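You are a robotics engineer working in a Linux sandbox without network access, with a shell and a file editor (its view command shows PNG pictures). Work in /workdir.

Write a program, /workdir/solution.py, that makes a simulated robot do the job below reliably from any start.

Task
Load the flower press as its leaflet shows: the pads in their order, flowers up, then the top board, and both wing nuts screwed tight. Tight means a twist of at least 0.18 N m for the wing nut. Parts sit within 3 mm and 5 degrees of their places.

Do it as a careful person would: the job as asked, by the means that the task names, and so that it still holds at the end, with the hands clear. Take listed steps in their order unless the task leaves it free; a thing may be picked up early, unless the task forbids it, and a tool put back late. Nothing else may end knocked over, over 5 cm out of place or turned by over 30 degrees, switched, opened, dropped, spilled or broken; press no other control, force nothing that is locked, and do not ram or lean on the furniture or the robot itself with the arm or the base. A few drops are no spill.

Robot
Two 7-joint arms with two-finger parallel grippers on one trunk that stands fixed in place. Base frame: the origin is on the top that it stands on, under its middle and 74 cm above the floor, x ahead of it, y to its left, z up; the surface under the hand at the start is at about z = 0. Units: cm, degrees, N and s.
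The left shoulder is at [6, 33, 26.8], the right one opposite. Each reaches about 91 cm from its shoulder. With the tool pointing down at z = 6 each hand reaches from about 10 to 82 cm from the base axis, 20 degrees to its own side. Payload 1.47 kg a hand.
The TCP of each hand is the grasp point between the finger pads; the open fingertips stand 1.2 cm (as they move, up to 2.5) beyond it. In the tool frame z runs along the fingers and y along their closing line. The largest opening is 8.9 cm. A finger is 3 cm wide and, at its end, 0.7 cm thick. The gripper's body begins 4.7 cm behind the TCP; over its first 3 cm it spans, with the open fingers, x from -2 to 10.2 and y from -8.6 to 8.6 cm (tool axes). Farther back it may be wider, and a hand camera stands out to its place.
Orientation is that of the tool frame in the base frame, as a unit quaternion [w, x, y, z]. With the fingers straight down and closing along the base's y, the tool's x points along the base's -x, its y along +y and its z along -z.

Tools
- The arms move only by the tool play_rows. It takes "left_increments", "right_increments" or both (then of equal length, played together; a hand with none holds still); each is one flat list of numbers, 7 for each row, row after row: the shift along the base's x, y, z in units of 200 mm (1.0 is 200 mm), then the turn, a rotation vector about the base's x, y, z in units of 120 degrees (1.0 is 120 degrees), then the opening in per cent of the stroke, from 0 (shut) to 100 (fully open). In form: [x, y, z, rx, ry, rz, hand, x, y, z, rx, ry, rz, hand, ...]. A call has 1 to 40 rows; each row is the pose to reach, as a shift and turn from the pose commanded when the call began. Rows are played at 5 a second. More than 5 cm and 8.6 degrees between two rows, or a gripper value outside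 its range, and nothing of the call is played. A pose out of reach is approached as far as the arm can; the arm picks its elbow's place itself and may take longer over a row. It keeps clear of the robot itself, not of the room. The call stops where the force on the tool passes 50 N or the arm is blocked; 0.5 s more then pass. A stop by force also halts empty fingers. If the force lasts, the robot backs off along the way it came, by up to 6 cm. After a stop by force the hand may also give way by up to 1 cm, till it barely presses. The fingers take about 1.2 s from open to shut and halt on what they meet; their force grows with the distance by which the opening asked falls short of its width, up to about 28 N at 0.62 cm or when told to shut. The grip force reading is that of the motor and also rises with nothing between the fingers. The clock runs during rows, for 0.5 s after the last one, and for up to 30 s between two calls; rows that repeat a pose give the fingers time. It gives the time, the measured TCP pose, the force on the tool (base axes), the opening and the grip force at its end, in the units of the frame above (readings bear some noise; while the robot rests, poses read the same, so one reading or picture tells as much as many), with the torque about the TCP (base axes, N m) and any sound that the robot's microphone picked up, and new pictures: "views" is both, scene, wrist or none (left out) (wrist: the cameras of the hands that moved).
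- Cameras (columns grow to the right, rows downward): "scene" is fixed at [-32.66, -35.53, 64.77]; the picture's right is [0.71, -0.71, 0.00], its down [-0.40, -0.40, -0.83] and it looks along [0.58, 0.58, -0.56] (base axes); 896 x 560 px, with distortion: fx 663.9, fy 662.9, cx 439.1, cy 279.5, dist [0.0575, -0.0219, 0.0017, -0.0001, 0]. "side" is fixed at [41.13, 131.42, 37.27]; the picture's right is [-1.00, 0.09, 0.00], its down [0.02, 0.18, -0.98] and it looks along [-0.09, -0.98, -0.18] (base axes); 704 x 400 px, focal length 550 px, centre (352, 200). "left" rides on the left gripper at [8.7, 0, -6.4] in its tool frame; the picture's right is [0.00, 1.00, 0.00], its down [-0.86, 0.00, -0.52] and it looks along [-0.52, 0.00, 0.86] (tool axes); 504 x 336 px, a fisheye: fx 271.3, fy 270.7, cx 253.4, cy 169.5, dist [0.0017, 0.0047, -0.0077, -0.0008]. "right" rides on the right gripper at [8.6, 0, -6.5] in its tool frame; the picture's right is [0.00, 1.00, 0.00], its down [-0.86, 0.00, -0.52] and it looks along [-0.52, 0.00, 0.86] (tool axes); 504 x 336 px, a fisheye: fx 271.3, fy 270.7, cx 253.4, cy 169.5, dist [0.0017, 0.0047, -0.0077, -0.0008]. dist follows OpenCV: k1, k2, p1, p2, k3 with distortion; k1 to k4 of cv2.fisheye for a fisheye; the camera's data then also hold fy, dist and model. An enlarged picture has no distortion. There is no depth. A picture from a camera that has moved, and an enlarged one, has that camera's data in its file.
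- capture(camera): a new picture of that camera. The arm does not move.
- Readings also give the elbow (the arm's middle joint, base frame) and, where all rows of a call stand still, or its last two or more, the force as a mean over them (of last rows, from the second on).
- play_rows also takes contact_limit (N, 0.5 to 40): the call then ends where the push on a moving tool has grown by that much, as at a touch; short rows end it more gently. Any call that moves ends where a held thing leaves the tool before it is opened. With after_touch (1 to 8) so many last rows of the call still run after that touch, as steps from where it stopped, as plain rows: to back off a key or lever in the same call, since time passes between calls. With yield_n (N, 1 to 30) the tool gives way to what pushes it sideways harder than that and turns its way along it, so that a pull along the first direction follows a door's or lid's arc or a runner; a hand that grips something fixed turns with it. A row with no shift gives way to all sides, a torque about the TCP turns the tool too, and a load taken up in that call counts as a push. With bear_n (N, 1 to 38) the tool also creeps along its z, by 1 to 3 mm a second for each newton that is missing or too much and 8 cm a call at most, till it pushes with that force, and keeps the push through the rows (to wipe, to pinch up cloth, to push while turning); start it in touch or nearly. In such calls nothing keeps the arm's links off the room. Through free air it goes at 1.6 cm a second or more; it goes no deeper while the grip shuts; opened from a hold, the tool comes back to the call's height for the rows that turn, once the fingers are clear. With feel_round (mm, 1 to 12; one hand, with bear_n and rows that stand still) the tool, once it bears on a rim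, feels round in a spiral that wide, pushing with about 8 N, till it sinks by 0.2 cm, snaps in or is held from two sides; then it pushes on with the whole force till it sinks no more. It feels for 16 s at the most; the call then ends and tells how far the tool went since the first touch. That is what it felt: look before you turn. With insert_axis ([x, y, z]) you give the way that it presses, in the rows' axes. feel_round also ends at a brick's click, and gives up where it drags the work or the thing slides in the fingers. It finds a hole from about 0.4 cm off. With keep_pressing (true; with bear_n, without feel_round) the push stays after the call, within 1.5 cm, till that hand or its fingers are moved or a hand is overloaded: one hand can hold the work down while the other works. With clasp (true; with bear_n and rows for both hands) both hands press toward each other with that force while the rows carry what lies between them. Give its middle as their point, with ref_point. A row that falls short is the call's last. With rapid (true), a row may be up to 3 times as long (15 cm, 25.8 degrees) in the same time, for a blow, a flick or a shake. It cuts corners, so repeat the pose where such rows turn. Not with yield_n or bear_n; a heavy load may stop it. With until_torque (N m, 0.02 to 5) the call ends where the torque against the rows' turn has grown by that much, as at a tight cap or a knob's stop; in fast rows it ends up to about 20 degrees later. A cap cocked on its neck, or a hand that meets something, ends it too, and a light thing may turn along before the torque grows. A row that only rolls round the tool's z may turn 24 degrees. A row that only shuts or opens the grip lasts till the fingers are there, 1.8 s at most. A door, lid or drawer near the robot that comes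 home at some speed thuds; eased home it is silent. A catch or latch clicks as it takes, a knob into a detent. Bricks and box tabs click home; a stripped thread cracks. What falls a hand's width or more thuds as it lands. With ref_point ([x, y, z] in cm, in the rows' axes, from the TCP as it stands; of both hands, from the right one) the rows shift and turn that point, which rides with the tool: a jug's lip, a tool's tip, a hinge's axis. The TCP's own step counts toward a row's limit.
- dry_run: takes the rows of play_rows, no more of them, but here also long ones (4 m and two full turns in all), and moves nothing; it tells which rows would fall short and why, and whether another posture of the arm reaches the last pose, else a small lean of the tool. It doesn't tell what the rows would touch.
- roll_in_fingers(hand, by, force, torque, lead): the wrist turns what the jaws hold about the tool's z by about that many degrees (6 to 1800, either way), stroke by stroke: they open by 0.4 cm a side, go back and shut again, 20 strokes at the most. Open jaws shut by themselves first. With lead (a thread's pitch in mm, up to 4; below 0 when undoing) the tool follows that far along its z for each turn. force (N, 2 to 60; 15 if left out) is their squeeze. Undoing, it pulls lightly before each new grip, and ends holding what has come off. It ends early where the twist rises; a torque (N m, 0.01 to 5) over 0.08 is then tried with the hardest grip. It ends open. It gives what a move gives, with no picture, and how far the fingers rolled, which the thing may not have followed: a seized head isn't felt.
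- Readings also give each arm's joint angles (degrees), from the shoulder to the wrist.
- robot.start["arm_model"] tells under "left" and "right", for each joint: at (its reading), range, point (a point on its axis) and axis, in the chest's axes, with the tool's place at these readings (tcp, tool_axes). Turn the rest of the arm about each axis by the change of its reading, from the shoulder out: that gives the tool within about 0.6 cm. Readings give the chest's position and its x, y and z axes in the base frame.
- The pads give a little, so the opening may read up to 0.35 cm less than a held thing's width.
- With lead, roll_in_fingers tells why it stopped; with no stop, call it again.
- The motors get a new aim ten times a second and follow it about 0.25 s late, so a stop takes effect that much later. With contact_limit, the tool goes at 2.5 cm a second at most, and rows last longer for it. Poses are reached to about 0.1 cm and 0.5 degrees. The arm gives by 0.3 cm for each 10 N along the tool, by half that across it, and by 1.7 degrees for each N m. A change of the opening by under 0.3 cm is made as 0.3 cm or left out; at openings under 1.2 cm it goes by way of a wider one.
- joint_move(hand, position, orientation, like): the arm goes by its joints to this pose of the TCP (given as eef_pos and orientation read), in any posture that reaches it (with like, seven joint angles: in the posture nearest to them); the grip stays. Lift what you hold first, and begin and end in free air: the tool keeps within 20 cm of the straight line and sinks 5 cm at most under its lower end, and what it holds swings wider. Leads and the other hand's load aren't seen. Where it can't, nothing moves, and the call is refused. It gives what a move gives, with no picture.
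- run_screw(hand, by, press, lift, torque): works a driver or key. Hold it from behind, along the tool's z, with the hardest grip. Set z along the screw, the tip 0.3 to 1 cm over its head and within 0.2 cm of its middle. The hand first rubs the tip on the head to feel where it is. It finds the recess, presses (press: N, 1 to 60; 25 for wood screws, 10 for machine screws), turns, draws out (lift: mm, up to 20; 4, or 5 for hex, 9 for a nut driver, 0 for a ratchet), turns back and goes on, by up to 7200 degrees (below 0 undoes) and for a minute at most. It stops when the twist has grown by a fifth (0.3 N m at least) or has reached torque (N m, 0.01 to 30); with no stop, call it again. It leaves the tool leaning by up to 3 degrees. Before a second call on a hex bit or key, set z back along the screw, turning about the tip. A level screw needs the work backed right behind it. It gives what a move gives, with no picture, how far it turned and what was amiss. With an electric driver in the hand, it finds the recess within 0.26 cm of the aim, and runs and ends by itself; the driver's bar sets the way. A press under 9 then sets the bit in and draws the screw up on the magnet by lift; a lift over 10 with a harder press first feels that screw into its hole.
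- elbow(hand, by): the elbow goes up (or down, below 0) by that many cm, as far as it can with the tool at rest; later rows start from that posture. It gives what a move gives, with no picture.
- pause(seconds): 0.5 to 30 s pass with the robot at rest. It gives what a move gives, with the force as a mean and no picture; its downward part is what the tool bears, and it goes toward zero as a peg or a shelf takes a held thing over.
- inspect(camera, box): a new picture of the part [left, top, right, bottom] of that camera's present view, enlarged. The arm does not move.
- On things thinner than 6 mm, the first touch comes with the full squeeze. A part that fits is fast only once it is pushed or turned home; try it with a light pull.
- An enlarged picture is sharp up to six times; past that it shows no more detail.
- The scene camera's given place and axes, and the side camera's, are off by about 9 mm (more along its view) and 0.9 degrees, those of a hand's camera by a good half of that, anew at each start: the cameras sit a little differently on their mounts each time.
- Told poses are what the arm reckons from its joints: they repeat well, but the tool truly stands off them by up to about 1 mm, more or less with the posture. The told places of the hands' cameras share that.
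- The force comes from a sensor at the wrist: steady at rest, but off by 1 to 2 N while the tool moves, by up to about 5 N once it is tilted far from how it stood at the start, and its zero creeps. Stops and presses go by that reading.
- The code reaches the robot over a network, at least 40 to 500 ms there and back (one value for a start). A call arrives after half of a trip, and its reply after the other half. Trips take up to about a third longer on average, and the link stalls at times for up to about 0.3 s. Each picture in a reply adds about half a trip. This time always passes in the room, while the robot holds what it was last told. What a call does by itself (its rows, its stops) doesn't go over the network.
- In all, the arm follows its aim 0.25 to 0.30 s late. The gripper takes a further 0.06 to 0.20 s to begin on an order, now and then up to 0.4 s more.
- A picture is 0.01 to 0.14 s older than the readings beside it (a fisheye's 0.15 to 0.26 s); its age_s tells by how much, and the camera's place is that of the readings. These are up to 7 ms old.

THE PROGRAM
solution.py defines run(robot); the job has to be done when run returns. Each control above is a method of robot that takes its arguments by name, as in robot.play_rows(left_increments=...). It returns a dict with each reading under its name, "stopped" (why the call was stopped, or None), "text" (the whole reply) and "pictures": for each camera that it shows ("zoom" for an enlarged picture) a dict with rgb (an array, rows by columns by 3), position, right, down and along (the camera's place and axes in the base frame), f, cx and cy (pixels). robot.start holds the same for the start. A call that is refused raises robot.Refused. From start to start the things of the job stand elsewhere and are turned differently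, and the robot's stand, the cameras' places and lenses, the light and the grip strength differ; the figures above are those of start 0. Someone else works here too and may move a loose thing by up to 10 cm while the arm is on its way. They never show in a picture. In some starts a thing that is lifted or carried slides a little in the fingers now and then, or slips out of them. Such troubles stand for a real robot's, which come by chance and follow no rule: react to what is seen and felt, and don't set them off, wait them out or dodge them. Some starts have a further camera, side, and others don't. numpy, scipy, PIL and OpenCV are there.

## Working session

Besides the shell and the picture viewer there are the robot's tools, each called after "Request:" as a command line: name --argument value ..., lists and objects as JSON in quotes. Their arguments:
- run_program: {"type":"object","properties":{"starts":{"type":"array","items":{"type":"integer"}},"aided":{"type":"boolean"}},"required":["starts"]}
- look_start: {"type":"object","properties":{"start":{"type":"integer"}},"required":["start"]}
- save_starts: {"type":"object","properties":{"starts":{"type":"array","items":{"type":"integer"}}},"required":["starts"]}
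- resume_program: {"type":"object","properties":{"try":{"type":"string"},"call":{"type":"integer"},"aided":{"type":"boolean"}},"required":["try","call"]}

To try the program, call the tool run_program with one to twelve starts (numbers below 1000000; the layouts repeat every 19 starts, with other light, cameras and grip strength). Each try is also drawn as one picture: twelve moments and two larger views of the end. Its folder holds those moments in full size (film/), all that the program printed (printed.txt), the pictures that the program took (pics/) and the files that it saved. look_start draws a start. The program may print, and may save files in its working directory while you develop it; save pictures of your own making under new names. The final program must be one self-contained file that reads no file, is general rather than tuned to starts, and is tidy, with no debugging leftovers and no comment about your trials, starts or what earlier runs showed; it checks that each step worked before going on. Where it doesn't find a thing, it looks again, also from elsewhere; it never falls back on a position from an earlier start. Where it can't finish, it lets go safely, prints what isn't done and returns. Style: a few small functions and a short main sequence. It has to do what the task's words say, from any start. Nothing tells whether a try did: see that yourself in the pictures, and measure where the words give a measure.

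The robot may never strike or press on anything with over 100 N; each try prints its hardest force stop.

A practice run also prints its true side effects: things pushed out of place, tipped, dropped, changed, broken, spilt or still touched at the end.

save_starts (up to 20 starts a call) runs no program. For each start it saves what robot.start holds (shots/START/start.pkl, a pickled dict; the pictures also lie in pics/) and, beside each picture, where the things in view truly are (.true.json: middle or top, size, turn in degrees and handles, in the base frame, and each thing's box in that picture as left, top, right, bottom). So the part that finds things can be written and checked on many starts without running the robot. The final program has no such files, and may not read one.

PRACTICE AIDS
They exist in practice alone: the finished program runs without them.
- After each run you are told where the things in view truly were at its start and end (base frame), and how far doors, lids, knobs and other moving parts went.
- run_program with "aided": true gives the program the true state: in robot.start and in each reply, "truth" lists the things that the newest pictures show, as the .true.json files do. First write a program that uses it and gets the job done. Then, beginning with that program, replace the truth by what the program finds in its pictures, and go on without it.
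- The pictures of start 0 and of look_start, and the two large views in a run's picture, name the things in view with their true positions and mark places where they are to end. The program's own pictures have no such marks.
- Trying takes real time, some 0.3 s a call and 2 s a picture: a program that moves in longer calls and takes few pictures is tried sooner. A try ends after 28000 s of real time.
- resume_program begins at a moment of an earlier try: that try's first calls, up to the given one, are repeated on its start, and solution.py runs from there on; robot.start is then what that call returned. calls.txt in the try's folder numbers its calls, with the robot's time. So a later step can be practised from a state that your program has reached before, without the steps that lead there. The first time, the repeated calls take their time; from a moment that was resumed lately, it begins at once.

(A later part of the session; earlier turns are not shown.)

```bash
cd /workdir && ls && ls dev && cat dev/p1_geo.py && cat dev/p2_see.py
```

```text
dev
pics
runs
shots
show_truth.py
solution.py
start0
v
e1.py
e2.py
e3.py
e4.py
e5.py
e6.py
m0.pkl
mont.py
off.py
p1_geo.py
p2_see.py
p3_find.py
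t1.py
t10.py
t11.py
t2.py
t3.py
t4.py
t5.py
t6.py
t7.py
t8.py
t9.py
vis.py
xlib.py
"""Loads a flower press: four pads in the leaflet's order, the top board, then both wing nuts.

The left hand does the work. The right hand fetches what lies too near the left arm, and holds the
press while a nut is tightened. Units are cm, degrees and N; poses are 4 x 4 matrices.
"""
from collections import namedtuple
from itertools import product

import cv2
import numpy as np
from numpy.linalg import inv, norm
from scipy.spatial.transform import Rotation

LENGTH, WIDTH, HOLE, BOLT_TIP, MAT_HEIGHT = 18.0, 5.6, 7.4, 8.0, 0.8
WHITE, WOOD = (222, 220, 214), (192, 156, 96)
Kind = namedtuple("Kind", "thickness body face petal")
KINDS = {
    "press base": Kind(1.6, WOOD, WOOD, WOOD),
    "buttercup pad": Kind(0.9, (213, 195, 48), WHITE, (216, 191, 35)),
    "cornflower pad": Kind(0.9, (77, 117, 192), WHITE, (72, 105, 200)),
    "dog rose pad": Kind(0.9, (211, 116, 162), WHITE, (219, 143, 172)),
    "plain pad": Kind(0.9, WHITE, WHITE, WHITE),
    "top board": Kind(1.2, WOOD, WOOD, (178, 42, 34)),
}
BASE, *ORDER = KINDS
LOOSE, LYING, FLAT = np.array([[2, 2, 1, 10, 10, 10], [2, 2, 0.5, 2, 2, 10], [2, 2, 0.003, 0.02, 0.02, 10]])


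# ---------------------------------------------------------------- geometry

def pose(position=(0, 0, 0), axes=np.eye(3)):
    T = np.eye(4)
    T[:3, :3], T[:3, 3] = axes, position
    return T


def shift(x=0, y=0, z=0):
    return pose((x, y, z))


def turn(x=0, y=0, z=0):
    return pose(axes=Rotation.from_rotvec([x, y, z], degrees=True).as_matrix())


def twist(T):
    return np.r_[T[:3, 3], Rotation.from_matrix(T[:3, :3]).as_rotvec(degrees=True)]


def carry(T, points):
    return np.asarray(points) @ T[:3, :3].T + T[:3, 3]


def apart(A, B):
    return norm(A[:3, 3] - B[:3, 3])


def heading(vector):
    return np.degrees(np.arctan2(vector[1], vector[0]))


def tilt(T):
    return np.degrees(np.arccos(np.clip(T[2, 2], -1, 1)))


def wrap(angle):
    return (angle + 180) % 360 - 180


def grid(*axes):
    return np.stack(np.meshgrid(*axes, indexing="ij"), -1).astype(float)


def rectangle(length, width):
    return np.array([[1, 1], [-1, 1], [-1, -1], [1, -1]]) * [length / 2, width / 2]


def circle(radius, x=0, corners=24):
    angles = np.linspace(0, 2 * np.pi, corners, endpoint=False)
    return np.c_[x + radius * np.cos(angles), radius * np.sin(angles)]


class Shape:
    """Convex solids, with sample points on their edges and on the lines drawn on them."""

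    def __init__(self, spacing):
        self.spacing, self.solids, self.edges = spacing, [], np.zeros((0, 5, 3))

    def edge(self, a, b, face, other, sharp=True, T=np.eye(4)):
        count = max(1, round(norm(b - a) / self.spacing))
        points = carry(T, a + np.outer((np.arange(count) + 0.5) / count, b - a))
        vectors = np.array([(b - a) / norm(b - a), face, other]) @ T[:3, :3].T
        self.edges = np.r_[self.edges, [[point, *vectors, [sharp] * 3] for point in points]]

    def marking(self, outline, z, up=1):
        corners = np.c_[outline, np.full(len(outline), z)]
        for a, b in zip(corners, np.roll(corners, -1, 0)):
            self.edge(a, b, (0, 0, up), (0, 0, up))
        return self

    def prism(self, outline, low, high, T=np.eye(4), rims=True):
        up = np.array([0, 0, 1.0])
        corners = np.c_[outline, np.zeros(len(outline))]
        sides = np.cross(np.roll(corners, -1, 0) - corners, up)
        sides /= norm(sides, axis=1, keepdims=True)
        for a, b, side, last in zip(corners, np.roll(corners, -1, 0), sides, np.roll(sides, 1, 0)):
            self.edge(a + low * up, a + high * up, side, last, side @ last < 0.1, T)
            for z, face in ((low, -up), (high, up)) if rims else ():
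                self.edge(a + z * up, b + z * up, side, face, True, T)
        normals = np.r_[sides, [up, -up]]
        self.solids.append(np.c_[normals, np.r_[-(sides * corners).sum(1), -high, low]] @ inv(T))
        return self

    def hides(self, eye, points):
        """Which points lie behind the shape, seen from the eye; all in the shape's frame."""
        hidden = np.zeros(len(points), bool)
        for planes in self.solids:
            rate = (points - eye) @ planes[:, :3].T
            at = -(planes[:, :3] @ eye + planes[:, 3] + 0.02) / np.where(rate == 0, 1e-9, rate)
            enter, leave = np.where(rate < 0, at, 0).max(1), np.where(rate >= 0, at, 1).min(1)
            hidden |= enter < np.minimum(leave, 1)
        return hidden

    def outline(self, T, eye):
        """The points and directions of the edges that show from the eye, in the shape's frame."""
        eye = carry(inv(T), eye)
        points, directions, face, other, sharp = self.edges.transpose(1, 0, 2)
        first, second = (((eye - points) * normal).sum(1) > 0 for normal in (face, other))
        shown = (first != second) | (first & (sharp[:, 0] > 0))
        shown[shown] = ~self.hides(eye, points[shown])
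        return points[shown], directions[shown]


def slab_shape(name):
    """Origin in the middle of the underside, x toward the flower's head."""
    return press_shape([name])


def press_shape(layers):
    shape, top = Shape(0.6), 0
    for name in layers:
        shape.prism(rectangle(LENGTH, WIDTH), top, top + KINDS[name].thickness)
        top += KINDS[name].thickness
    if KINDS[layers[-1]].body != KINDS[layers[-1]].face:
        shape.marking(rectangle(12.0, 5.0), top)
    for x in (-HOLE, HOLE):
        if layers[0] == BASE:
            shape.prism(circle(0.4, x), top, BOLT_TIP - 0.3, rims=False).marking(circle(0.3, x, 12), BOLT_TIP)
        else:
            shape.marking(circle(0.5, x, 12), top)
    return shape


def nut_shape():
    """Origin in the middle of the underside, x along the wings."""
    shape = Shape(0.2).prism(circle(0.9), 0, 1.1).marking(circle(0.45), 1.1).marking(circle(0.45), 0, -1)
    wing = np.array([[0.75, 0.3], [1.4, 0.66], [1.95, 1.52], [1.8, 2.12], [1.55, 2.22], [1.15, 2.17], [0.7, 1.1]])
    for side in (0, 180):
        shape.prism(wing, -0.18, 0.18, turn(z=side) @ turn(x=90))
    return shape


def finger_reach(gap):
    """How far the fingertips stand beyond the TCP."""
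    return np.sqrt(30.25 - (gap / 2 - 0.87) ** 2) - 2.99


def finger_shape(gap):
    shape = Shape(9)
    for side in (-1, 1):
        for thickness, end in ((1.0, finger_reach(gap) + 0.1), (2.6, finger_reach(gap) - 2.4)):
            shape.prism(rectangle(3.3, thickness) + [0, side * (gap + thickness - 0.1) / 2], -6, end, rims=False)
    return shape


class Part:
    """A shape at a pose; the spread says how far a fit may take it from there."""

    def __init__(self, name, shape, T, spread=LOOSE):
        self.name, self.shape, self.pose, self.spread = name, shape, T, spread


# ---------------------------------------------------------------- seeing

MOUNT = np.array([0.3, 0.3, 0.3, 0.5, 0.5, 0.5])
Match = namedtuple("Match", "view part points pixels normals weights")


class View:
    """A picture of a hand camera. The mount is that camera's measured offset, in the tool's axes."""

    def __init__(self, picture, tool, gap, mount):
        self.lens, self.tool, self.mount, self.fingers = picture, tool, mount, finger_shape(gap)
        self.image = cv2.GaussianBlur(np.float32(picture["rgb"]), (0, 0), 0.7)
        axes = Rotation.from_matrix(np.array([picture[k] for k in ("right", "down", "along")]).T)
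        self.told = inv(tool) @ pose(picture["position"], axes.as_matrix())

    @property
    def eye(self):
        return carry(self.tool, self.told[:3, 3] + self.mount[:3])

    def project(self, points):
        lens = self.lens
        local = (points - self.eye) @ (self.tool @ turn(*self.mount[3:]) @ self.told)[:3, :3]
        scale = 1 / np.maximum(local[..., 2], 1e-3)
        if lens.get("model") == "fisheye":
            off = norm(local[..., :2], axis=-1) + 1e-9
            angle = np.arctan2(off, local[..., 2])
            scale = angle * np.polyval([*lens["dist"][::-1], 1], np.minimum(angle, 1.2) ** 2) / off
        return local[..., :2] * scale[..., None] * [lens["f"], lens.get("fy", lens["f"])] + [lens["cx"], lens["cy"]]

    def shows(self, points, parts=()):
        pixels = self.project(points)
        shown = ((pixels > 3) & (pixels < np.array(self.image.shape[1::-1]) - 4)).all(-1)
        for shape, T in [(self.fingers, self.tool)] + [(part.shape, part.pose) for part in parts]:
            shown[shown] = ~shape.hides(carry(inv(T), self.eye), carry(inv(T), points[shown]))
        return shown

    def sample(self, pixels):
        return cv2.remap(self.image, np.float32(pixels), None, cv2.INTER_LINEAR, borderMode=cv2.BORDER_REPLICATE)

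    def colours(self, points):
        return self.sample(self.project(points).reshape(-1, points.shape[-2], 2)).reshape(points.shape)

    def onto(self, points, z):
        """Where the lines of sight through the points meet the level z."""
        rays = points - self.eye
        return self.eye + rays * (z - self.eye[2]) / rays[..., 2:]


def match(view, part, reach, others=()):
    """Looks for a step in colour across each edge of the part, within reach (cm) of where it should be."""
    points, directions = part.shape.outline(part.pose, view.eye)
    shown = view.shows(carry(part.pose, points), [other for other in others if other is not part])
    points, directions = points[shown], directions[shown]
    if len(points) < 8:
        return Match(view, part, points[:0], np.zeros((0, 2)), np.zeros((0, 2)), np.zeros(0))
    pixels = view.project(carry(part.pose, points))
    along = view.project(carry(part.pose, points + 0.01 * directions)) - pixels
    along /= norm(along, axis=1, keepdims=True) + 1e-12
    normals = along[:, ::-1] * [1, -1]
    reach = max(1.5, reach * view.lens["f"] / norm(part.pose[:3, 3] - view.eye))
    steps = np.arange(-round(reach) * 2 - 4, round(reach) * 2 + 5) / 2
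    lines = pixels[:, None] + steps[:, None] * normals[:, None]
    profile = sum(view.sample(lines + k * along[:, None]) for k in (-1, 0, 1)) / 3
    slope = norm(profile[:, 2:] - profile[:, :-2], axis=2)
    left, middle, right = slope[:, :-2], slope[:, 1:-1], slope[:, 2:]
    peaks = np.sqrt(middle) * (middle > left) * (middle >= right) * np.exp(-(steps[2:-2] / reach) ** 2)
    best = np.arange(len(points)), peaks.argmax(1)
    fine = (right - left)[best] / np.maximum((2 * middle - left - right)[best], 1e-6) / 4
    found = pixels + (steps[2:-2][best[1]] + np.clip(fine, -0.25, 0.25))[:, None] * normals
    return Match(view, part, points, found, normals, np.clip(middle[best] / 8 - 0.3, 0, 1) * (peaks[best] > 0))


def misses(m):
    return ((m.pixels - m.view.project(carry(m.part.pose, m.points))) * m.normals).sum(1)


def solve(matches, priors, tolerance, mount=None):
    """Moves the parts, and the camera's mount if it is given, so that their edges meet the matches."""
    slots = {part: slice(6 * i, 6 * i + 6) for i, part in enumerate(priors)}
    stiffness = 1 / np.r_[np.ravel([part.spread for part in priors]), MOUNT if mount is not None else MOUNT * 1e-6] ** 2
    for _ in range(4):
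        offsets = [twist(inv(prior) @ part.pose) for part, prior in priors.items()]
        H, g = np.diag(stiffness), -stiffness * np.r_[np.ravel(offsets), np.zeros(6) if mount is None else mount]
        for m in matches:
            world, error = carry(m.part.pose, m.points), misses(m)
            moved = m.view.project(world[:, None] + 0.01 * np.eye(3)) - m.view.project(world)[:, None]
            rate = 100 * (moved * m.normals[:, None]).sum(2)
            J = np.zeros((len(error), len(g)))
            for slot, T, origin, sign in ((slots.get(m.part), m.part.pose, m.part.pose[:3, 3], 1),
                                          (slice(-6, None), m.view.tool, m.view.eye, -1)):
                if slot:
                    J[:, slot] = sign * np.c_[rate @ T[:3, :3], np.radians(np.cross(world - origin, rate)) @ T[:3, :3]]
            scale = np.maximum(0.6, tolerance * norm(rate, axis=1))
            weights = m.weights / (1 + (error / scale) ** 2) ** 2 / scale ** 2 / 4
            H, g = H + J.T @ (weights[:, None] * J), g + J.T @ (weights * error)
        step = np.linalg.solve(H, g)
        for part, slot in slots.items():
            part.pose = part.pose @ pose(step[slot][:3]) @ turn(*step[slot][3:])
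        if mount is not None:
            mount += step[-6:]


def fit(parts, views, reach=0.6, others=(), mount=None):
    """Fits the parts to the views and returns the share of their edges that was found."""
    priors = {part: part.pose for part in parts}
    for near in reach * np.array([1, 0.7, 0.45, 0.25, 0.12]):
        matches = [match(view, part, near, [*parts, *others]) for view in views for part in parts]
        solve(matches, priors, near / 2, mount)
    found = np.concatenate([m.weights * (abs(misses(m)) < max(1, m.view.lens["f"] / 500)) for m in matches])
    return found.sum() / max(len(found), 40)


def search(view, shape, poses, radius, cell, keep):
    """Slides the shape, in each of the poses, over the view as seen from above; returns the best places."""
    centre, span = poses[0][:3, 3], round(radius / cell)
    margin = round(norm(shape.edges[:, 0], axis=1).max() * 1.6 / cell)
    axis = np.arange(-span - margin, span + margin + 1) * cell
    floor = centre + grid(axis, axis, [0])[:, :, 0]
    image, shown = view.colours(floor), view.shows(floor)
    dx, dy = (cv2.Sobel(image, -1, *order) / 8 for order in ((0, 1), (1, 0)))
    responses = []
    for angle in np.radians(np.arange(0, 180, 15)):
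        across = norm(dy * np.cos(angle) - dx * np.sin(angle), axis=2)
        along = norm(dx * np.cos(angle) + dy * np.sin(angle), axis=2)
        sharp = np.clip((across - 2 * along - 1) / 8, 0, 1)
        sharp = cv2.GaussianBlur(cv2.dilate(np.float32(sharp), np.ones((3, 3))), (0, 0), 0.7)
        responses.append(np.where(shown, sharp, np.float32(0.35)))
    found = []
    for T in poses:
        points, directions = shape.outline(T, view.eye)
        a, b = (view.onto(carry(T, points + k * directions), centre[2])[:, :2] for k in (0, 0.01))
        cells = np.clip(np.round((a - centre[:2]) / cell).astype(int) + margin, 0, 2 * margin)
        bins = np.round(heading((b - a).T) / 15).astype(int) % 12
        score = sum(responses[k][i:i + 2 * span + 1, j:j + 2 * span + 1] for k, (i, j) in zip(bins, cells)) / len(a)
        for i, j in np.argwhere((score == cv2.dilate(score, np.ones((15, 15)))) & (score > 0.4)):
            found.append((score[i, j], shift((i - span) * cell, (j - span) * cell) @ T))
    return sorted(found, key=lambda item: -item[0])[:keep]
```

```bash
cd /workdir && cat dev/p3_find.py
```

```text
CELL = 0.2
FLOOR = grid(np.arange(4, 52, CELL), np.arange(-36, 62, CELL), [MAT_HEIGHT])[:, :, 0]
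FACE = Shape(1.0).marking(rectangle(LENGTH, WIDTH), 0)
FACE.marking(rectangle(LENGTH, WIDTH)[[1, 2]], 0).marking(rectangle(LENGTH, WIDTH)[[3, 0]], 0)
SHAPES = {name: slab_shape(name) for name in KINDS}
NUT = nut_shape()


def identify(views, face, others=()):
    """Tells by its colours which slab has its upper face at this pose: (misfit, name, pose)."""
    spots = (grid([-8.4, -6.7, 6.7, 8.4], [-2, -1.3, 1.3, 2]), grid([-5.5, -3, -1, 1], [-2.1, 2.1]),
             circle(0.75, 3.4), circle(0.75, -3.4))
    colours = []
    for spot in spots:
        points = carry(face, np.c_[spot.reshape(-1, 2), np.full(spot.size // 2, 0.05)])
        seen = np.concatenate([view.colours(points)[view.shows(points, others)] for view in views])
        colours.append(np.median(seen, 0) if len(seen) else [0, 0, 0])
    options = []
    for (name, kind), way in product(KINDS.items(), (1, -1)):
        expected = np.array([kind.body, kind.face, *[kind.petal, kind.face][::way]])
        misfit = np.log((np.array(colours) + 50) / (expected + 50)).std()
        options.append((misfit, name, face @ turn(z=90 - 90 * way) @ shift(z=-kind.thickness)))
    return min(options, key=lambda option: option[0])


def find_faces(view, level=1.6):
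    """Poses of what looks like a slab's upper face, about flat and near this level."""
    centre = pose(view.onto(carry(view.tool, [7, 0, 0]), level))
    faces = []
    for score, T in search(view, FACE, [centre @ turn(z=a) for a in range(0, 180, 3)], 28, CELL, 300):
        if score > 0.76 and all(apart(T, other) > 4 for other in faces):
            faces.append(T)
    return faces


def appraise(views, face, spread=LOOSE, others=()):
    """Names and fits the slab with this upper face: (merit, part)."""
    for reach in (0.8, 0.5):
        misfit, name, T = identify(views, face, others)
        part = Part(name, SHAPES[name], T, spread)
        share = fit([part], views, reach, others)
        face = part.pose @ shift(z=KINDS[name].thickness)
    return share - 2 * misfit, part


def overhead(views, parts=()):
    """The colours of the work area from above; NaN where no view shows it."""
    layers = np.ma.masked_invalid([np.where(v.shows(FLOOR, parts)[..., None], v.colours(FLOOR), np.nan) for v in views])
    return np.ma.median(layers, 0).filled(np.nan)


def is_green(colours):
    red, green, blue = np.moveaxis(colours, -1, 0)
    return (green > 1.18 * red) & (green > blue) & (blue > 0.55 * green)


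def find_mat(views):
    """The green craft board, as a mask over FLOOR."""
    green = cv2.morphologyEx(np.uint8(is_green(overhead(views))), cv2.MORPH_OPEN, np.ones((3, 3)))
    _, labels, stats, _ = cv2.connectedComponentsWithStats(green)
    cells = np.argwhere((labels > 0) & (stats[labels, cv2.CC_STAT_AREA] > 12 / CELL ** 2))
    mat = np.zeros(green.shape, np.uint8)
    if len(cells):
        corners = cv2.boxPoints(cv2.minAreaRect(np.int32(cells[:, ::-1])))
        cv2.fillConvexPoly(mat, np.int32(corners * 16), 1, shift=4)
    return mat > 0


def lookup(chart, points):
    cells = np.round((points[..., :2] - FLOOR[0, 0, :2]) / CELL).astype(int)
    return chart[np.clip(cells[..., 0], 0, chart.shape[0] - 1), np.clip(cells[..., 1], 0, chart.shape[1] - 1)]


def calibrate(views, mount):
    """Finds the camera's offset from the slabs that the views show, and from the levels that they lie on."""
    sightings = [(*appraise([view], face, LYING), view) for view in views for face in find_faces(view)]
    parts, matches = {}, []
    for merit, part, view in sorted(sightings, key=lambda item: -item[0]):
        first = parts.get(part.name, part)
        if merit > 0.35 and apart(first.pose, part.pose) < 2.5:
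            parts[part.name], m = first, match(view, part, 0.2)
            way = np.sign(first.pose[:3, 0] @ part.pose[:3, 0])
            matches.append(m._replace(part=first, points=m.points * [way, way, 1]))
    for tolerance in (1, 0.3, 0.1):
        solve(matches, {part: part.pose for part in parts.values()}, tolerance, mount)
    mat = find_mat(views)
    for part in parts.values():
        under = lookup(mat, carry(part.pose, grid([-8, 8], [-2, 2], [0])))
        if under.all() or not under.any():
            part.pose = shift(*part.pose[:2, 3], MAT_HEIGHT * under.all()) @ turn(z=heading(part.pose[:, 0]))
            part.spread = FLAT
    for tolerance in (1, 0.3):
        solve(matches, {part: part.pose for part in parts.values()}, tolerance, mount)
    return fit(list(parts.values()), views, 0.3, mount=mount), parts


def find_slabs(views, levels=(1.6,), others=()):
    """The best candidate for each kind of slab, by name."""
    faces, best = [], {}
    for view, level in product(views, levels):
        faces += [T for T in find_faces(view, level) if all(apart(T, other) > 1 for other in faces)]
    for merit, part in sorted((appraise(views, face, LOOSE, others) for face in faces), key=lambda item: -item[0]):
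        if merit > 0.3:
            best.setdefault(part.name, part); part.merit=merit
    return best


def is_brass(colours):
    red, green, blue = np.moveaxis(colours, -1, 0)
    return blue < 0.36 * np.maximum(red, green) - 3


def find_nut_spots(views, parts):
    """Places where the views agree on a small brass thing, the clearest first."""
    floor = FLOOR + [0, 0, 0.7]
    shown = np.array([view.shows(floor, parts) for view in views])
    brass = np.array([is_brass(view.colours(floor)) for view in views]) & shown
    votes = cv2.GaussianBlur(brass.sum(0) / (shown.sum(0) + 0.5), (0, 0), 0.7 / CELL)
    peaks = np.argwhere((votes == cv2.dilate(votes, np.ones((13, 13)))) & (votes > 0.12))
    return sorted(((votes[i, j], floor[i, j]) for i, j in peaks), key=lambda item: -item[0]), votes


def find_nut(views, spot):
    """The nut near this spot, however it lies: (share of its edges found, part)."""
    upright = [turn(z=a) for a in range(0, 180, 12)]
    tipped = [turn(z=a) @ turn(y=b) @ turn(z=c) for a, b, c in
              product(range(0, 360, 20), range(20, 160, 20), range(0, 180, 22))]
    best = (0, None)
    for turns, keep in ((upright, 2), (tipped, 6)):
        for view in views:
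            for _, T in search(view, NUT, [pose(spot) @ T @ shift(z=-1) for T in turns], 1.6, 0.07, keep):
                part = Part("wing nut", NUT, T)
                fit([part], views, 0.45)
                best = max(best, (fit([part], views, 0.15), part), key=lambda item: item[0])
        if best[0] > 0.8:
            break
    return best
```

```bash
cd /workdir && cat dev/xlib.py && cat dev/e6.py
```

```text
import numpy as np, pickle, time, cv2
from scipy.spatial.transform import Rotation as Rot
SH={'left':np.array([6.,33.]),'right':np.array([6.,-33.])}
def down(yaw):
    c,s=np.cos(np.radians(yaw)),np.sin(np.radians(yaw))
    return np.array([[c,s,0],[s,-c,0],[0,0,-1.]])
def rot(axis,deg): 
    axis=np.array(axis,float); return Rot.from_rotvec(axis/np.linalg.norm(axis)*np.radians(deg)).as_matrix()
def wrap(a): return (a+180)%360-180
def yaw_of(R):
    y=R[:,1]; return np.degrees(np.arctan2(y[0],-y[1]))
class X:
    def __init__(s,robot):
        s.robot=robot; s.r=dict(robot.start); s.grip={h:min(100,s.r[h+'_finger_gap']/8.88*100) if s.r[h+'_finger_force']<5 else 0 for h in SH}; s.log=[]; s.cmd={h:s.pose(h) for h in SH}; np.set_printoptions(precision=3,suppress=True)
    def call(s,name,**k):
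        r=getattr(s.robot,name)(**k); s.r.update({a:b for a,b in r.items()}); return r
    def pose(s,h):
        q=s.r[h+'_orientation']; return np.array(s.r[h+'_eef_pos']),Rot.from_quat(q[1:]+q[:1]).as_matrix()
    def say(s,h,tag=''):
        p,R=s.pose(h); r=s.r
        print(tag,'t',r['clock'],'p',p,'yaw %.1f'%yaw_of(R),'z',R[:,2].round(3),'F',r[h+'_wrist_force'],'M',r[h+'_moment'],'gap',r[h+'_finger_gap'],r[h+'_finger_force'],'J',r[h+'_joint angles'],'STOP' if r['stopped'] else '')
        ex=[l for l in r['text'].split('\n') if not l.startswith(('left_','right_','clock','chest')) and 'joints allow' not in l]
        if ex: print('    ',[e[:260] for e in ex])
    def move(s,h,p=None,R=None,grip=None,step=4.5,ang=8.0,hold=0,spin=None,**k):
        p0,R0=s.cmd[h]
        p=p0 if p is None else np.array(p,float); R=R0 if R is None else R
        if grip is not None: s.grip[h]=grip
        dy=wrap(yaw_of(R)-yaw_of(R0))
        az=lambda q:np.degrees(np.arctan2(*(q[:2]-SH[h])[::-1]))
        rel=s.r[h+'_joint angles'][6]*(1 if h=='left' else -1)-wrap(az(p)-az(p0))
        dy=min((dy-360,dy,dy+360),key=lambda d:abs(rel+d)+.05*abs(d)) if spin is None else spin
        rest=Rot.from_matrix(rot([0,0,1],-dy)@R@R0.T).as_rotvec()
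        n=int(max(1,np.ceil(np.linalg.norm(p-p0)/step),np.ceil((abs(dy)+np.degrees(np.linalg.norm(rest)))/ang)))
        poses=[(p0+(p-p0)*i/n,rot([0,0,1],dy*i/n)@Rot.from_rotvec(rest*i/n).as_matrix()@R0) for i in range(1,n+1)]
        poses+=[poses[-1]]*hold
        pb,Rb=p0,R0
        ch=20 if abs(dy)>170 else 40
        for i in range(0,len(poses),ch):
            rows=[]
            for q,Q in poses[i:i+ch]:
                rows+=[*((q-pb)/20),*(np.degrees(Rot.from_matrix(Q@Rb.T).as_rotvec())/120),s.grip[h]]
            r=s.call('play_rows',**{h+'_increments':[float(v) for v in rows]},**k)
            pb,Rb=q,Q
            s.cmd[h]=(q,Q)
            if r['stopped']:
                s.cmd[h]=s.pose(h); break
        return r
    def by(s,h,d,**k): return s.move(h,s.cmd[h][0]+np.array(d,float),spin=0,**k)
    def gripto(s,h,cm): return s.move(h,grip=min(100,cm/8.88*100),spin=0,hold=2)
    def pic(s,cam,box=None,tag=''):
        r=s.robot.capture(camera=cam) if box is None else s.robot.inspect(camera=cam,box=[int(v) for v in box])
        p=r['pictures'][cam if box is None else 'zoom']
        s.log.append(dict(tag=tag,cam=cam,pic=p,read={k:v for k,v in s.r.items() if k not in('pictures','arm_model')},truth=r.get('truth')))
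        cv2.imwrite(f'x_{len(s.log)-1:02d}_{tag}.png',p['rgb'][...,::-1])
        return p
    def zoom(s,cam,P,half,tag=''):
        c=None
        if cam in('scene','side'):
            if not hasattr(s,cam): setattr(s,cam,s.robot.start['pictures'].get(cam) or s.pic(cam))
            c=getattr(s,cam)
        if c is None:
            p,R=s.pose(cam); a=np.radians(31.17)
            c=dict(position=p+R@[8.6,0,-6.5],right=R[:,1],down=R@[-np.cos(a),0,-np.sin(a)],along=R@[-np.sin(a),0,np.cos(a)],f=271.3,cx=253.4,cy=169.5,model='fisheye')
        d=np.array(P)-c['position']; x,y,z=d@c['right'],d@c['down'],d@c['along']
        r=np.hypot(x,y)+1e-9; k=(np.arctan2(r,z)/r if c.get('model')=='fisheye' else 1/z)*c['f']
        u,v=c['cx']+x*k,c['cy']+y*k; w=half/np.linalg.norm(d)*c['f']
        return s.pic(cam,[u-w,v-w,u+w,v+w],tag)
    def save(s): pickle.dump(s.log,open('log.pkl','wb'))
    def thing(s,name,i=0): return [t for t in s.r['truth'] if t['name']==name][i]
    def fine(s,h,p,R,n=3):
        for i in range(n):
            q,Q=s.pose(h); e=np.array(p)-q; E=R@Q.T; a=np.degrees(Rot.from_matrix(E).as_rotvec())
            print('   fine',e,a)
            if np.abs(e).max()<.03 and np.abs(a).max()<.15: break
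            s.move(h,s.cmd[h][0]+e,E@s.cmd[h][1],spin=wrap(yaw_of(E@s.cmd[h][1])-yaw_of(s.cmd[h][1])))
def tip(gap): return 1.2+np.sqrt(30.25-(gap/2-.87)**2)-4.19

def nuts(x): return [(t['centre'],t['yaw'],t['tilt']) for t in x.r['truth'] if t['name'] in('wing nut','press base')]
def roll(x,h,deg,dz=0,grip=None,step=22.5,**k):
    p,R=x.cmd[h]
    return x.move(h,p+[0,0,dz],rot([0,0,1],-deg)@R,grip=grip,ang=step+.01,spin=-deg,**k)
def regrip(x,h,z,back=180):
    p,R=x.cmd[h]; rows=[0,0,0,0,0,0,54]; n=8
    for i in range(1,n+1): rows+=[0,0,(z-p[2])/20*i/n,0,0,back/120*i/n,54]
    rows+=rows[-7:-1]+[0]
    x.call('play_rows',**{h+'_increments':[float(v) for v in rows]}); x.grip[h]=0
    x.cmd[h]=(np.r_[p[:2],z],rot([0,0,1],back)@R)
def short(x,h,tag):
    r=x.r; print(tag,r['clock'],r[h+'_eef_pos'],'yaw %.1f'%yaw_of(x.pose(h)[1]),'F',r[h+'_wrist_force'],'M',r[h+'_moment'],r[h+'_finger_gap'],(r['stopped'] or '')[:90],[t for t in nuts(x) if t[0][2]>4])
def sync(x,h):
    p,R=x.pose(h); F=np.array(x.r[h+'_wrist_force']); x.cmd[h]=(p-F*[.015,.015,.03],R)
class Kin:
    def __init__(s,m,side):
        s.m={k:np.array(v) for k,v in m.items()}; s.sg=np.sign(s.m['axis'][0][2]); s.base=s.m['point'][0][:2]
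        s.ax=s.m['axis']/np.linalg.norm(s.m['axis'],axis=1)[:,None]
    def fk(s,q):
        R=np.eye(3); t=np.array([0,0,26.8]); A=[];P=[]
        for E,a,p in zip(Rot.from_rotvec(s.ax*np.radians(q-s.m['at'])[:,None]).as_matrix(),s.ax,s.m['point']):
            A.append(R@a); P.append(R@p+t); t=t+R@(p-E@p); R=R@E
        p=R@s.m['tcp']+t; A=np.array(A)
        return p,R@s.m['tool_axes'].T,np.vstack([np.cross(A,p-np.array(P)).T,A.T*10])
    def ik(s,p,R):
        d=np.array(p)[:2]-s.base; az=np.degrees(np.arctan2(d[1],d[0]))
        q=np.array([s.sg*az,0,0,125,0,55,-s.sg*wrap(yaw_of(R)-az)]); free=[0,1,3,4,5,6]
        for _ in range(30):
            a,B,J=s.fk(q); e=np.r_[p-a,10*Rot.from_matrix(R@B.T).as_rotvec()]
            if np.linalg.norm(e)<.02: break
            J=J[:,free]; dq=np.degrees(np.linalg.solve(J.T@J+.5*np.eye(6),J.T@e)); q[free]+=dq*min(1,25/np.abs(dq).max())
        else: return None
        q[6]=wrap(q[6])
        return q if (q>s.m['range'][:,0]+5).all() and (q<s.m['range'][:,1]-5).all() else None
def travel(x,h,p,R,tag=''):
    if not hasattr(x,'kin'): x.kin={k:Kin(v,k) for k,v in x.robot.start['arm_model'].items()}
    p=np.array(p,float); q=x.kin[h].ik(p,R); t=x.r['clock']; q0=np.array(x.r[h+'_joint angles'])
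    if q is None: print('NO IK',p,yaw_of(R)); x.move(h,p,R); return
    w=Rot.from_matrix(R).as_quat()
    x.call('joint_move',hand=h,position=p.tolist(),orientation=[w[3],*w[:3]],like=q.tolist()); x.cmd[h]=(p,R)
    a,B=x.pose(h)
    print('   travel',tag,'dt %.1f'%(x.r['clock']-t),'dq %.0f'%np.abs(q-q0).max(),'err',a-p,np.degrees(Rot.from_matrix(B@R.T).as_rotvec()).round(1),'qerr',(np.array(x.r[h+'_joint angles'])-q).round(0),'sag %.1f'%(min(p[2],x.kin[h].fk(q0)[0][2])-min(x.kin[h].fk(q0+(q-q0)*k/8)[0][2] for k in range(9))),x.r['stopped'] or '')
def tilt(yaw,t):
    R=down(yaw); return rot(R[:,1],t)@R
def unit(yaw): return np.array([np.cos(np.radians(yaw)),np.sin(np.radians(yaw)),0])
L='left'; Rt='right'; F=np.diag([1.,-1,-1])
def ik2(s,p,R):
    d=np.array(p)[:2]-s.base; az=np.degrees(np.arctan2(d[1],d[0])); rel=wrap(yaw_of(R)-az)
    for q,fix in((np.array([s.sg*az,0,0,125,0,55,-s.sg*rel]),2),(np.array([s.sg*az+85,-14,-72,160,150,-26,-s.sg*rel-140]),4)):
        free=[i for i in range(7) if i!=fix]
        for _ in range(40):
            a,B,J=s.fk(q); e=np.r_[p-a,10*Rot.from_matrix(R@B.T).as_rotvec()]
            if np.linalg.norm(e)<.02: break
            J=J[:,free]; dq=np.degrees(np.linalg.solve(J.T@J+.5*np.eye(6),J.T@e)); q[free]+=dq*min(1,25/np.abs(dq).max())
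        else: continue
        q[6]=wrap(q[6])
        if (q>s.m['range'][:,0]+5).all() and (q<s.m['range'][:,1]-5).all(): return q
        if q[3]<170 or s.sg>0: return None
Kin.ik=ik2
def tpose(x,t):
    c=np.array(t['centre']); u=unit(t['yaw']); R=np.array([u,np.cross([0,0,1],u),[0,0,1]]).T
    if t['tilt']:
        s=np.sign(u@(np.array(x.board)-c)); R=rot(R[:,1],-s*t['tilt'])@R
    return c,R
def okay(x,h,p,R): return x.kin[h].ik(np.array(p),R) is not None
def seen(x,name):
    for t in x.r['truth']: x.known[t['name']]=t
    return x.known[name]
def trav(x,h,p,R,q=None):
    if q is None: return travel(x,h,p,R)
    k=x.kin[h]; old=k.ik; k.ik=lambda *a:q; travel(x,h,p,R); k.ik=old
def rel(x):
    T=x.r['truth']; b=[t for t in T if t['name'] in('press base','top board')]
    return [(t['centre'],t['yaw']) for t in T if t['name']=='wing nut' and t['centre'][2]>5], b[0]['yaw'] if b else None
def brief(x,tag):
    r=x.r; print(tag,r['clock'],r['left_eef_pos'],'yaw %.1f'%yaw_of(x.pose(L)[1]),'F',r['left_wrist_force'],'Mz',r['left_moment'][2],'gap',r['left_finger_gap'],'RF',r['right_wrist_force'],(r['stopped'] or '')[11:55],rel(x),[l for l in r['text'].split('\n') if 'sound' in l or 'crack' in l or 'micro' in l])
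def ladder(x,tqs):
    for tq in tqs:
        x.cmd[L]=(x.cmd[L][0],down(yaw_of(x.pose(L)[1])))
        if x.r['left_joint angles'][6]<-125:
            x.gripto(L,4.8); roll(x,L,-170); x.gripto(L,0); print('regrip')
        r=roll(x,L,44,step=2,until_torque=tq); brief(x,'tq %.2f'%tq)
        x.cmd[L]=(x.cmd[L][0],down(yaw_of(x.pose(L)[1]))); roll(x,L,-5,step=2.5); brief(x,'   back')
def run(robot):
    x=X(robot); x.known={}; x.board=seen(x,'craft board')['centre']; x.nuts=[np.array(t['centre'][:2]+[t['yaw'],t['tilt'],t['centre'][2]]) for t in x.r['truth'] if t['name']=='wing nut']
    try:
        park=lambda:travel(x,Rt,[27,-33,56],down(0))
        park()
        for p,yaw,t in [([26,44,26],0,25),([24,18,26],0,25),([24,-12,26],0,25),([27,20,26],-160,15),([28,0,26],-90,20)]:
            travel(x,L,p,tilt(yaw,t)); x.pic(L,tag='L')
        b=seen(x,'press base'); c=np.array(b['centre']); u=unit(b['yaw'])
        if np.linalg.norm((c+u*7.5)[:2]-SH[L])<np.linalg.norm((c-u*7.5)[:2]-SH[L]): u=-u
        bolt=c+u*7.5+[0,0,1.5]; a=np.degrees(np.arctan2(u[1],u[0]))
        pts=[n[:2] for n in x.nuts]+[np.array(t['centre'][:2])+unit(t['yaw'])[:2]*k for n,t in x.known.items() if 'pad' in n or n=='top board' for k in(-5,0,5)]
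        best=None
        for sx in range(22,36):
            for sy in range(-26,int(x.board[1]-22.5-5)):
                if min(np.hypot(max(0,abs(p[0]-sx)-9),max(0,abs(p[1]-sy)-3)) for p in pts)>7 and (best is None or np.hypot(sx-28,sy)<best[0]): best=(np.hypot(sx-28,sy),sx,sy)
        spot=np.array([best[1],best[2],0.]) if best else np.array([28,-26,0.]); print('spot',spot)
        out=(bolt[:2]-SH[L]); R=max((down(a+90),down(a-90)),key=lambda R:R[:2,0]@out); q=x.kin[L].ik(bolt,R)
        travel(x,L,bolt+[0,0,14],R) if q[4]<100 else trav(x,L,bolt+[0,0,14],R,q)
        x.gripto(L,5); x.pic(L,tag='base'); x.move(L,bolt+[0,0,6],R); x.say(L,'above')
        x.move(L,bolt,R,step=1,contact_limit=6); x.gripto(L,0); x.say(L,'grip'); x.by(L,[0,0,7]); x.say(L,'lift'); print(seen(x,'press base'))
        turn=min((wrap(-a),wrap(180-a)),key=abs); T=rot([0,0,1],turn); g=spot+T@u*7.5+[0,0,bolt[2]+7]
        travel(x,L,g,T@R); print(seen(x,'press base')); x.pic(L,tag='basecarry')
        x.move(L,g-[0,0,9],T@R,step=.5,contact_limit=5); x.gripto(L,5); x.by(L,[0,0,9]); b=seen(x,'press base'); print(b)
        travel(x,L,np.r_[b['centre'][:2],16],down(0)); x.pic(L,tag='press')
        for k,name in enumerate(['buttercup pad','cornflower pad','dog rose pad','plain pad','top board']):
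          for attempt in range(4):
            c,R=tpose(x,seen(x,name)); th=1.2 if k==4 else .9; flip=0
            if not okay(x,L,c+[0,0,2],R@F): R=R@rot([0,0,1],180); flip=180
            g=c+R[:,2]*(2.28-th/2); q=x.kin[L].ik(g,R@F)
            trav(x,L,g+R[:,2]*9,R@F,q); x.gripto(L,7); x.pic(L,tag='pre%d'%k); c,R=tpose(x,seen(x,name)); R=R@rot([0,0,1],flip); g=c+R[:,2]*(2.28-th/2)
            x.move(L,g+R[:,2]*3,R@F); x.move(L,g,R@F,step=.5,contact_limit=6); x.gripto(L,0); x.say(L,'grip'); x.by(L,[0,0,9])
            if x.r['left_finger_gap']<5: print('LOST'); x.gripto(L,8.8); x.pic(L,tag='lost'); continue
            b=seen(x,'press base'); yaw=wrap(2*b['yaw'])/2+flip; c=np.array(b['centre']); v=unit(wrap(2*b['yaw'])/2+90)
            travel(x,L,np.r_[c[:2],12]+v*7-down(yaw)[:,0]*2,down(yaw)); x.pic(L,tag='side%d'%k)
            if x.r['left_finger_gap']<5: print('LOST'); x.gripto(L,8.8); x.by(L,[0,0,8]); x.pic(L,tag='lost'); continue
            b=seen(x,'press base'); yaw=wrap(2*b['yaw'])/2+flip; c=np.array(b['centre'])
            x.move(L,np.r_[c[:2],11.3],down(yaw))
            x.move(L,np.r_[c[:2],3.5+.9*k],down(yaw),step=.5,contact_limit=6); x.say(L,'put'); x.gripto(L,7.5); x.move(L,np.r_[c[:2],15],down(yaw)); x.pic(L,tag='placed%d'%k); print(seen(x,name)); break
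        b=seen(x,'press base'); c=np.array(b['centre']); yaw=wrap(2*b['yaw'])/2; R=tilt(yaw,10); g=np.r_[c[:2],0.7]-R[:,2]*2.16
        x.gripto(L,8); travel(x,L,g+[0,0,10],R); x.move(L,g,R,step=.5,contact_limit=6); x.gripto(L,0); x.say(L,'pressgrip'); x.by(L,[0,0,4]); print(seen(x,'press base'))
        sy=next(sy for sy in range(int(x.board[1]-22.5+5),40) if min(np.hypot(max(0,abs(n[0]-32)-9),max(0,abs(n[1]-sy)-3)) for n in x.nuts)>7)
        R=tilt(0,10); g=np.array([32,sy,1.5])-R[:,2]*2.16; travel(x,L,g+[0,0,3.2],R); x.move(L,g-[0,0,1],R,step=.5,contact_limit=8); x.say(L,'pressput'); x.gripto(L,8); x.by(L,[0,0,12]); x.pic(L,tag='press'); print(seen(x,'press base'),seen(x,'top board'))
        for k,n in enumerate(x.nuts):
            R=next((R for R in(down(n[2]),down(n[2]+180)) if okay(x,L,[n[0],n[1],3],R)),None)
            g=np.array([n[0],n[1],n[4]-1.1+2.68]); q=x.kin[L].ik(g,R)
            for attempt in range(1):
                trav(x,L,g+[0,0,8],R,q); x.gripto(L,4); x.zoom(L,[n[0],n[1],n[4]],3.2,'nut')
                x.move(L,g+[0,0,2.5],R); x.move(L,g,R,step=.5,contact_limit=6); x.gripto(L,0); x.say(L,'nut'); x.by(L,[0,0,11])
            if not 1.6<x.r['left_finger_gap']<2: print('nut lost'); continue
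            b=seen(x,'press base'); u=unit(wrap(2*b['yaw'])/2)*(2*k-1); c=np.array(b['centre'])+u*7.5; R=down(90)
            travel(x,L,np.r_[c[:2],14],R); x.move(L,np.r_[c[:2],13.3],R); x.pic(L,tag='nutover'); x.zoom(L,np.r_[c[:2],9.8],3.2,'nutover')
            x.move(L,np.r_[c[:2],10.3],R,step=.3,contact_limit=4); brief(x,'touch')
            if x.pose(L)[0][2]>11:
                x.move(L,spin=0,hold=4,bear_n=6,feel_round=3); x.say(L,'feel'); sync(x,L)
            roll(x,L,180,bear_n=4); brief(x,'first'); z=x.pose(L)[0][2]; sync(x,L); x.cmd[L]=(x.cmd[L][0],down(-90))
            if z>11.1: print('not on'); x.by(L,[0,0,5]); break
            Rf=tilt(np.degrees(np.arctan2(-u[1],-u[0])),-15); f=np.r_[(c-u*15)[:2],7.2]
            try:
                travel(x,Rt,f+[0,-14,12],Rf); travel(x,Rt,f+[0,0,8],Rf); x.move(Rt,f,Rf,grip=90,step=1,contact_limit=6); x.gripto(Rt,6.1); x.say(Rt,'fence')
            except robot.Refused as e: print('REFUSED',e)
            for i in range(16):
                regrip(x,L,max(z,9.9)); x.cmd[L]=(x.cmd[L][0],down(90)); r=roll(x,L,180,dz=-.0625,until_torque=.1); z-=.0625
                if r['stopped'] or i%4==0: brief(x,'roll%d'%i)
                if r['stopped']: break
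            ladder(x,(.1,.15,.2,.25,.3) if k==0 else (.1,.2,.3,.2,.4,.5,.6,.7,.8))
            x.gripto(L,4.8); x.by(L,[0,0,6]); x.pic(L,tag='done'); x.zoom(L,np.r_[c[:2],8.3],3.2,'done')
            x.gripto(Rt,8); x.by(Rt,[0,0,9]); travel(x,Rt,f+[0,-14,12],Rf); park()
    finally: x.save()
```

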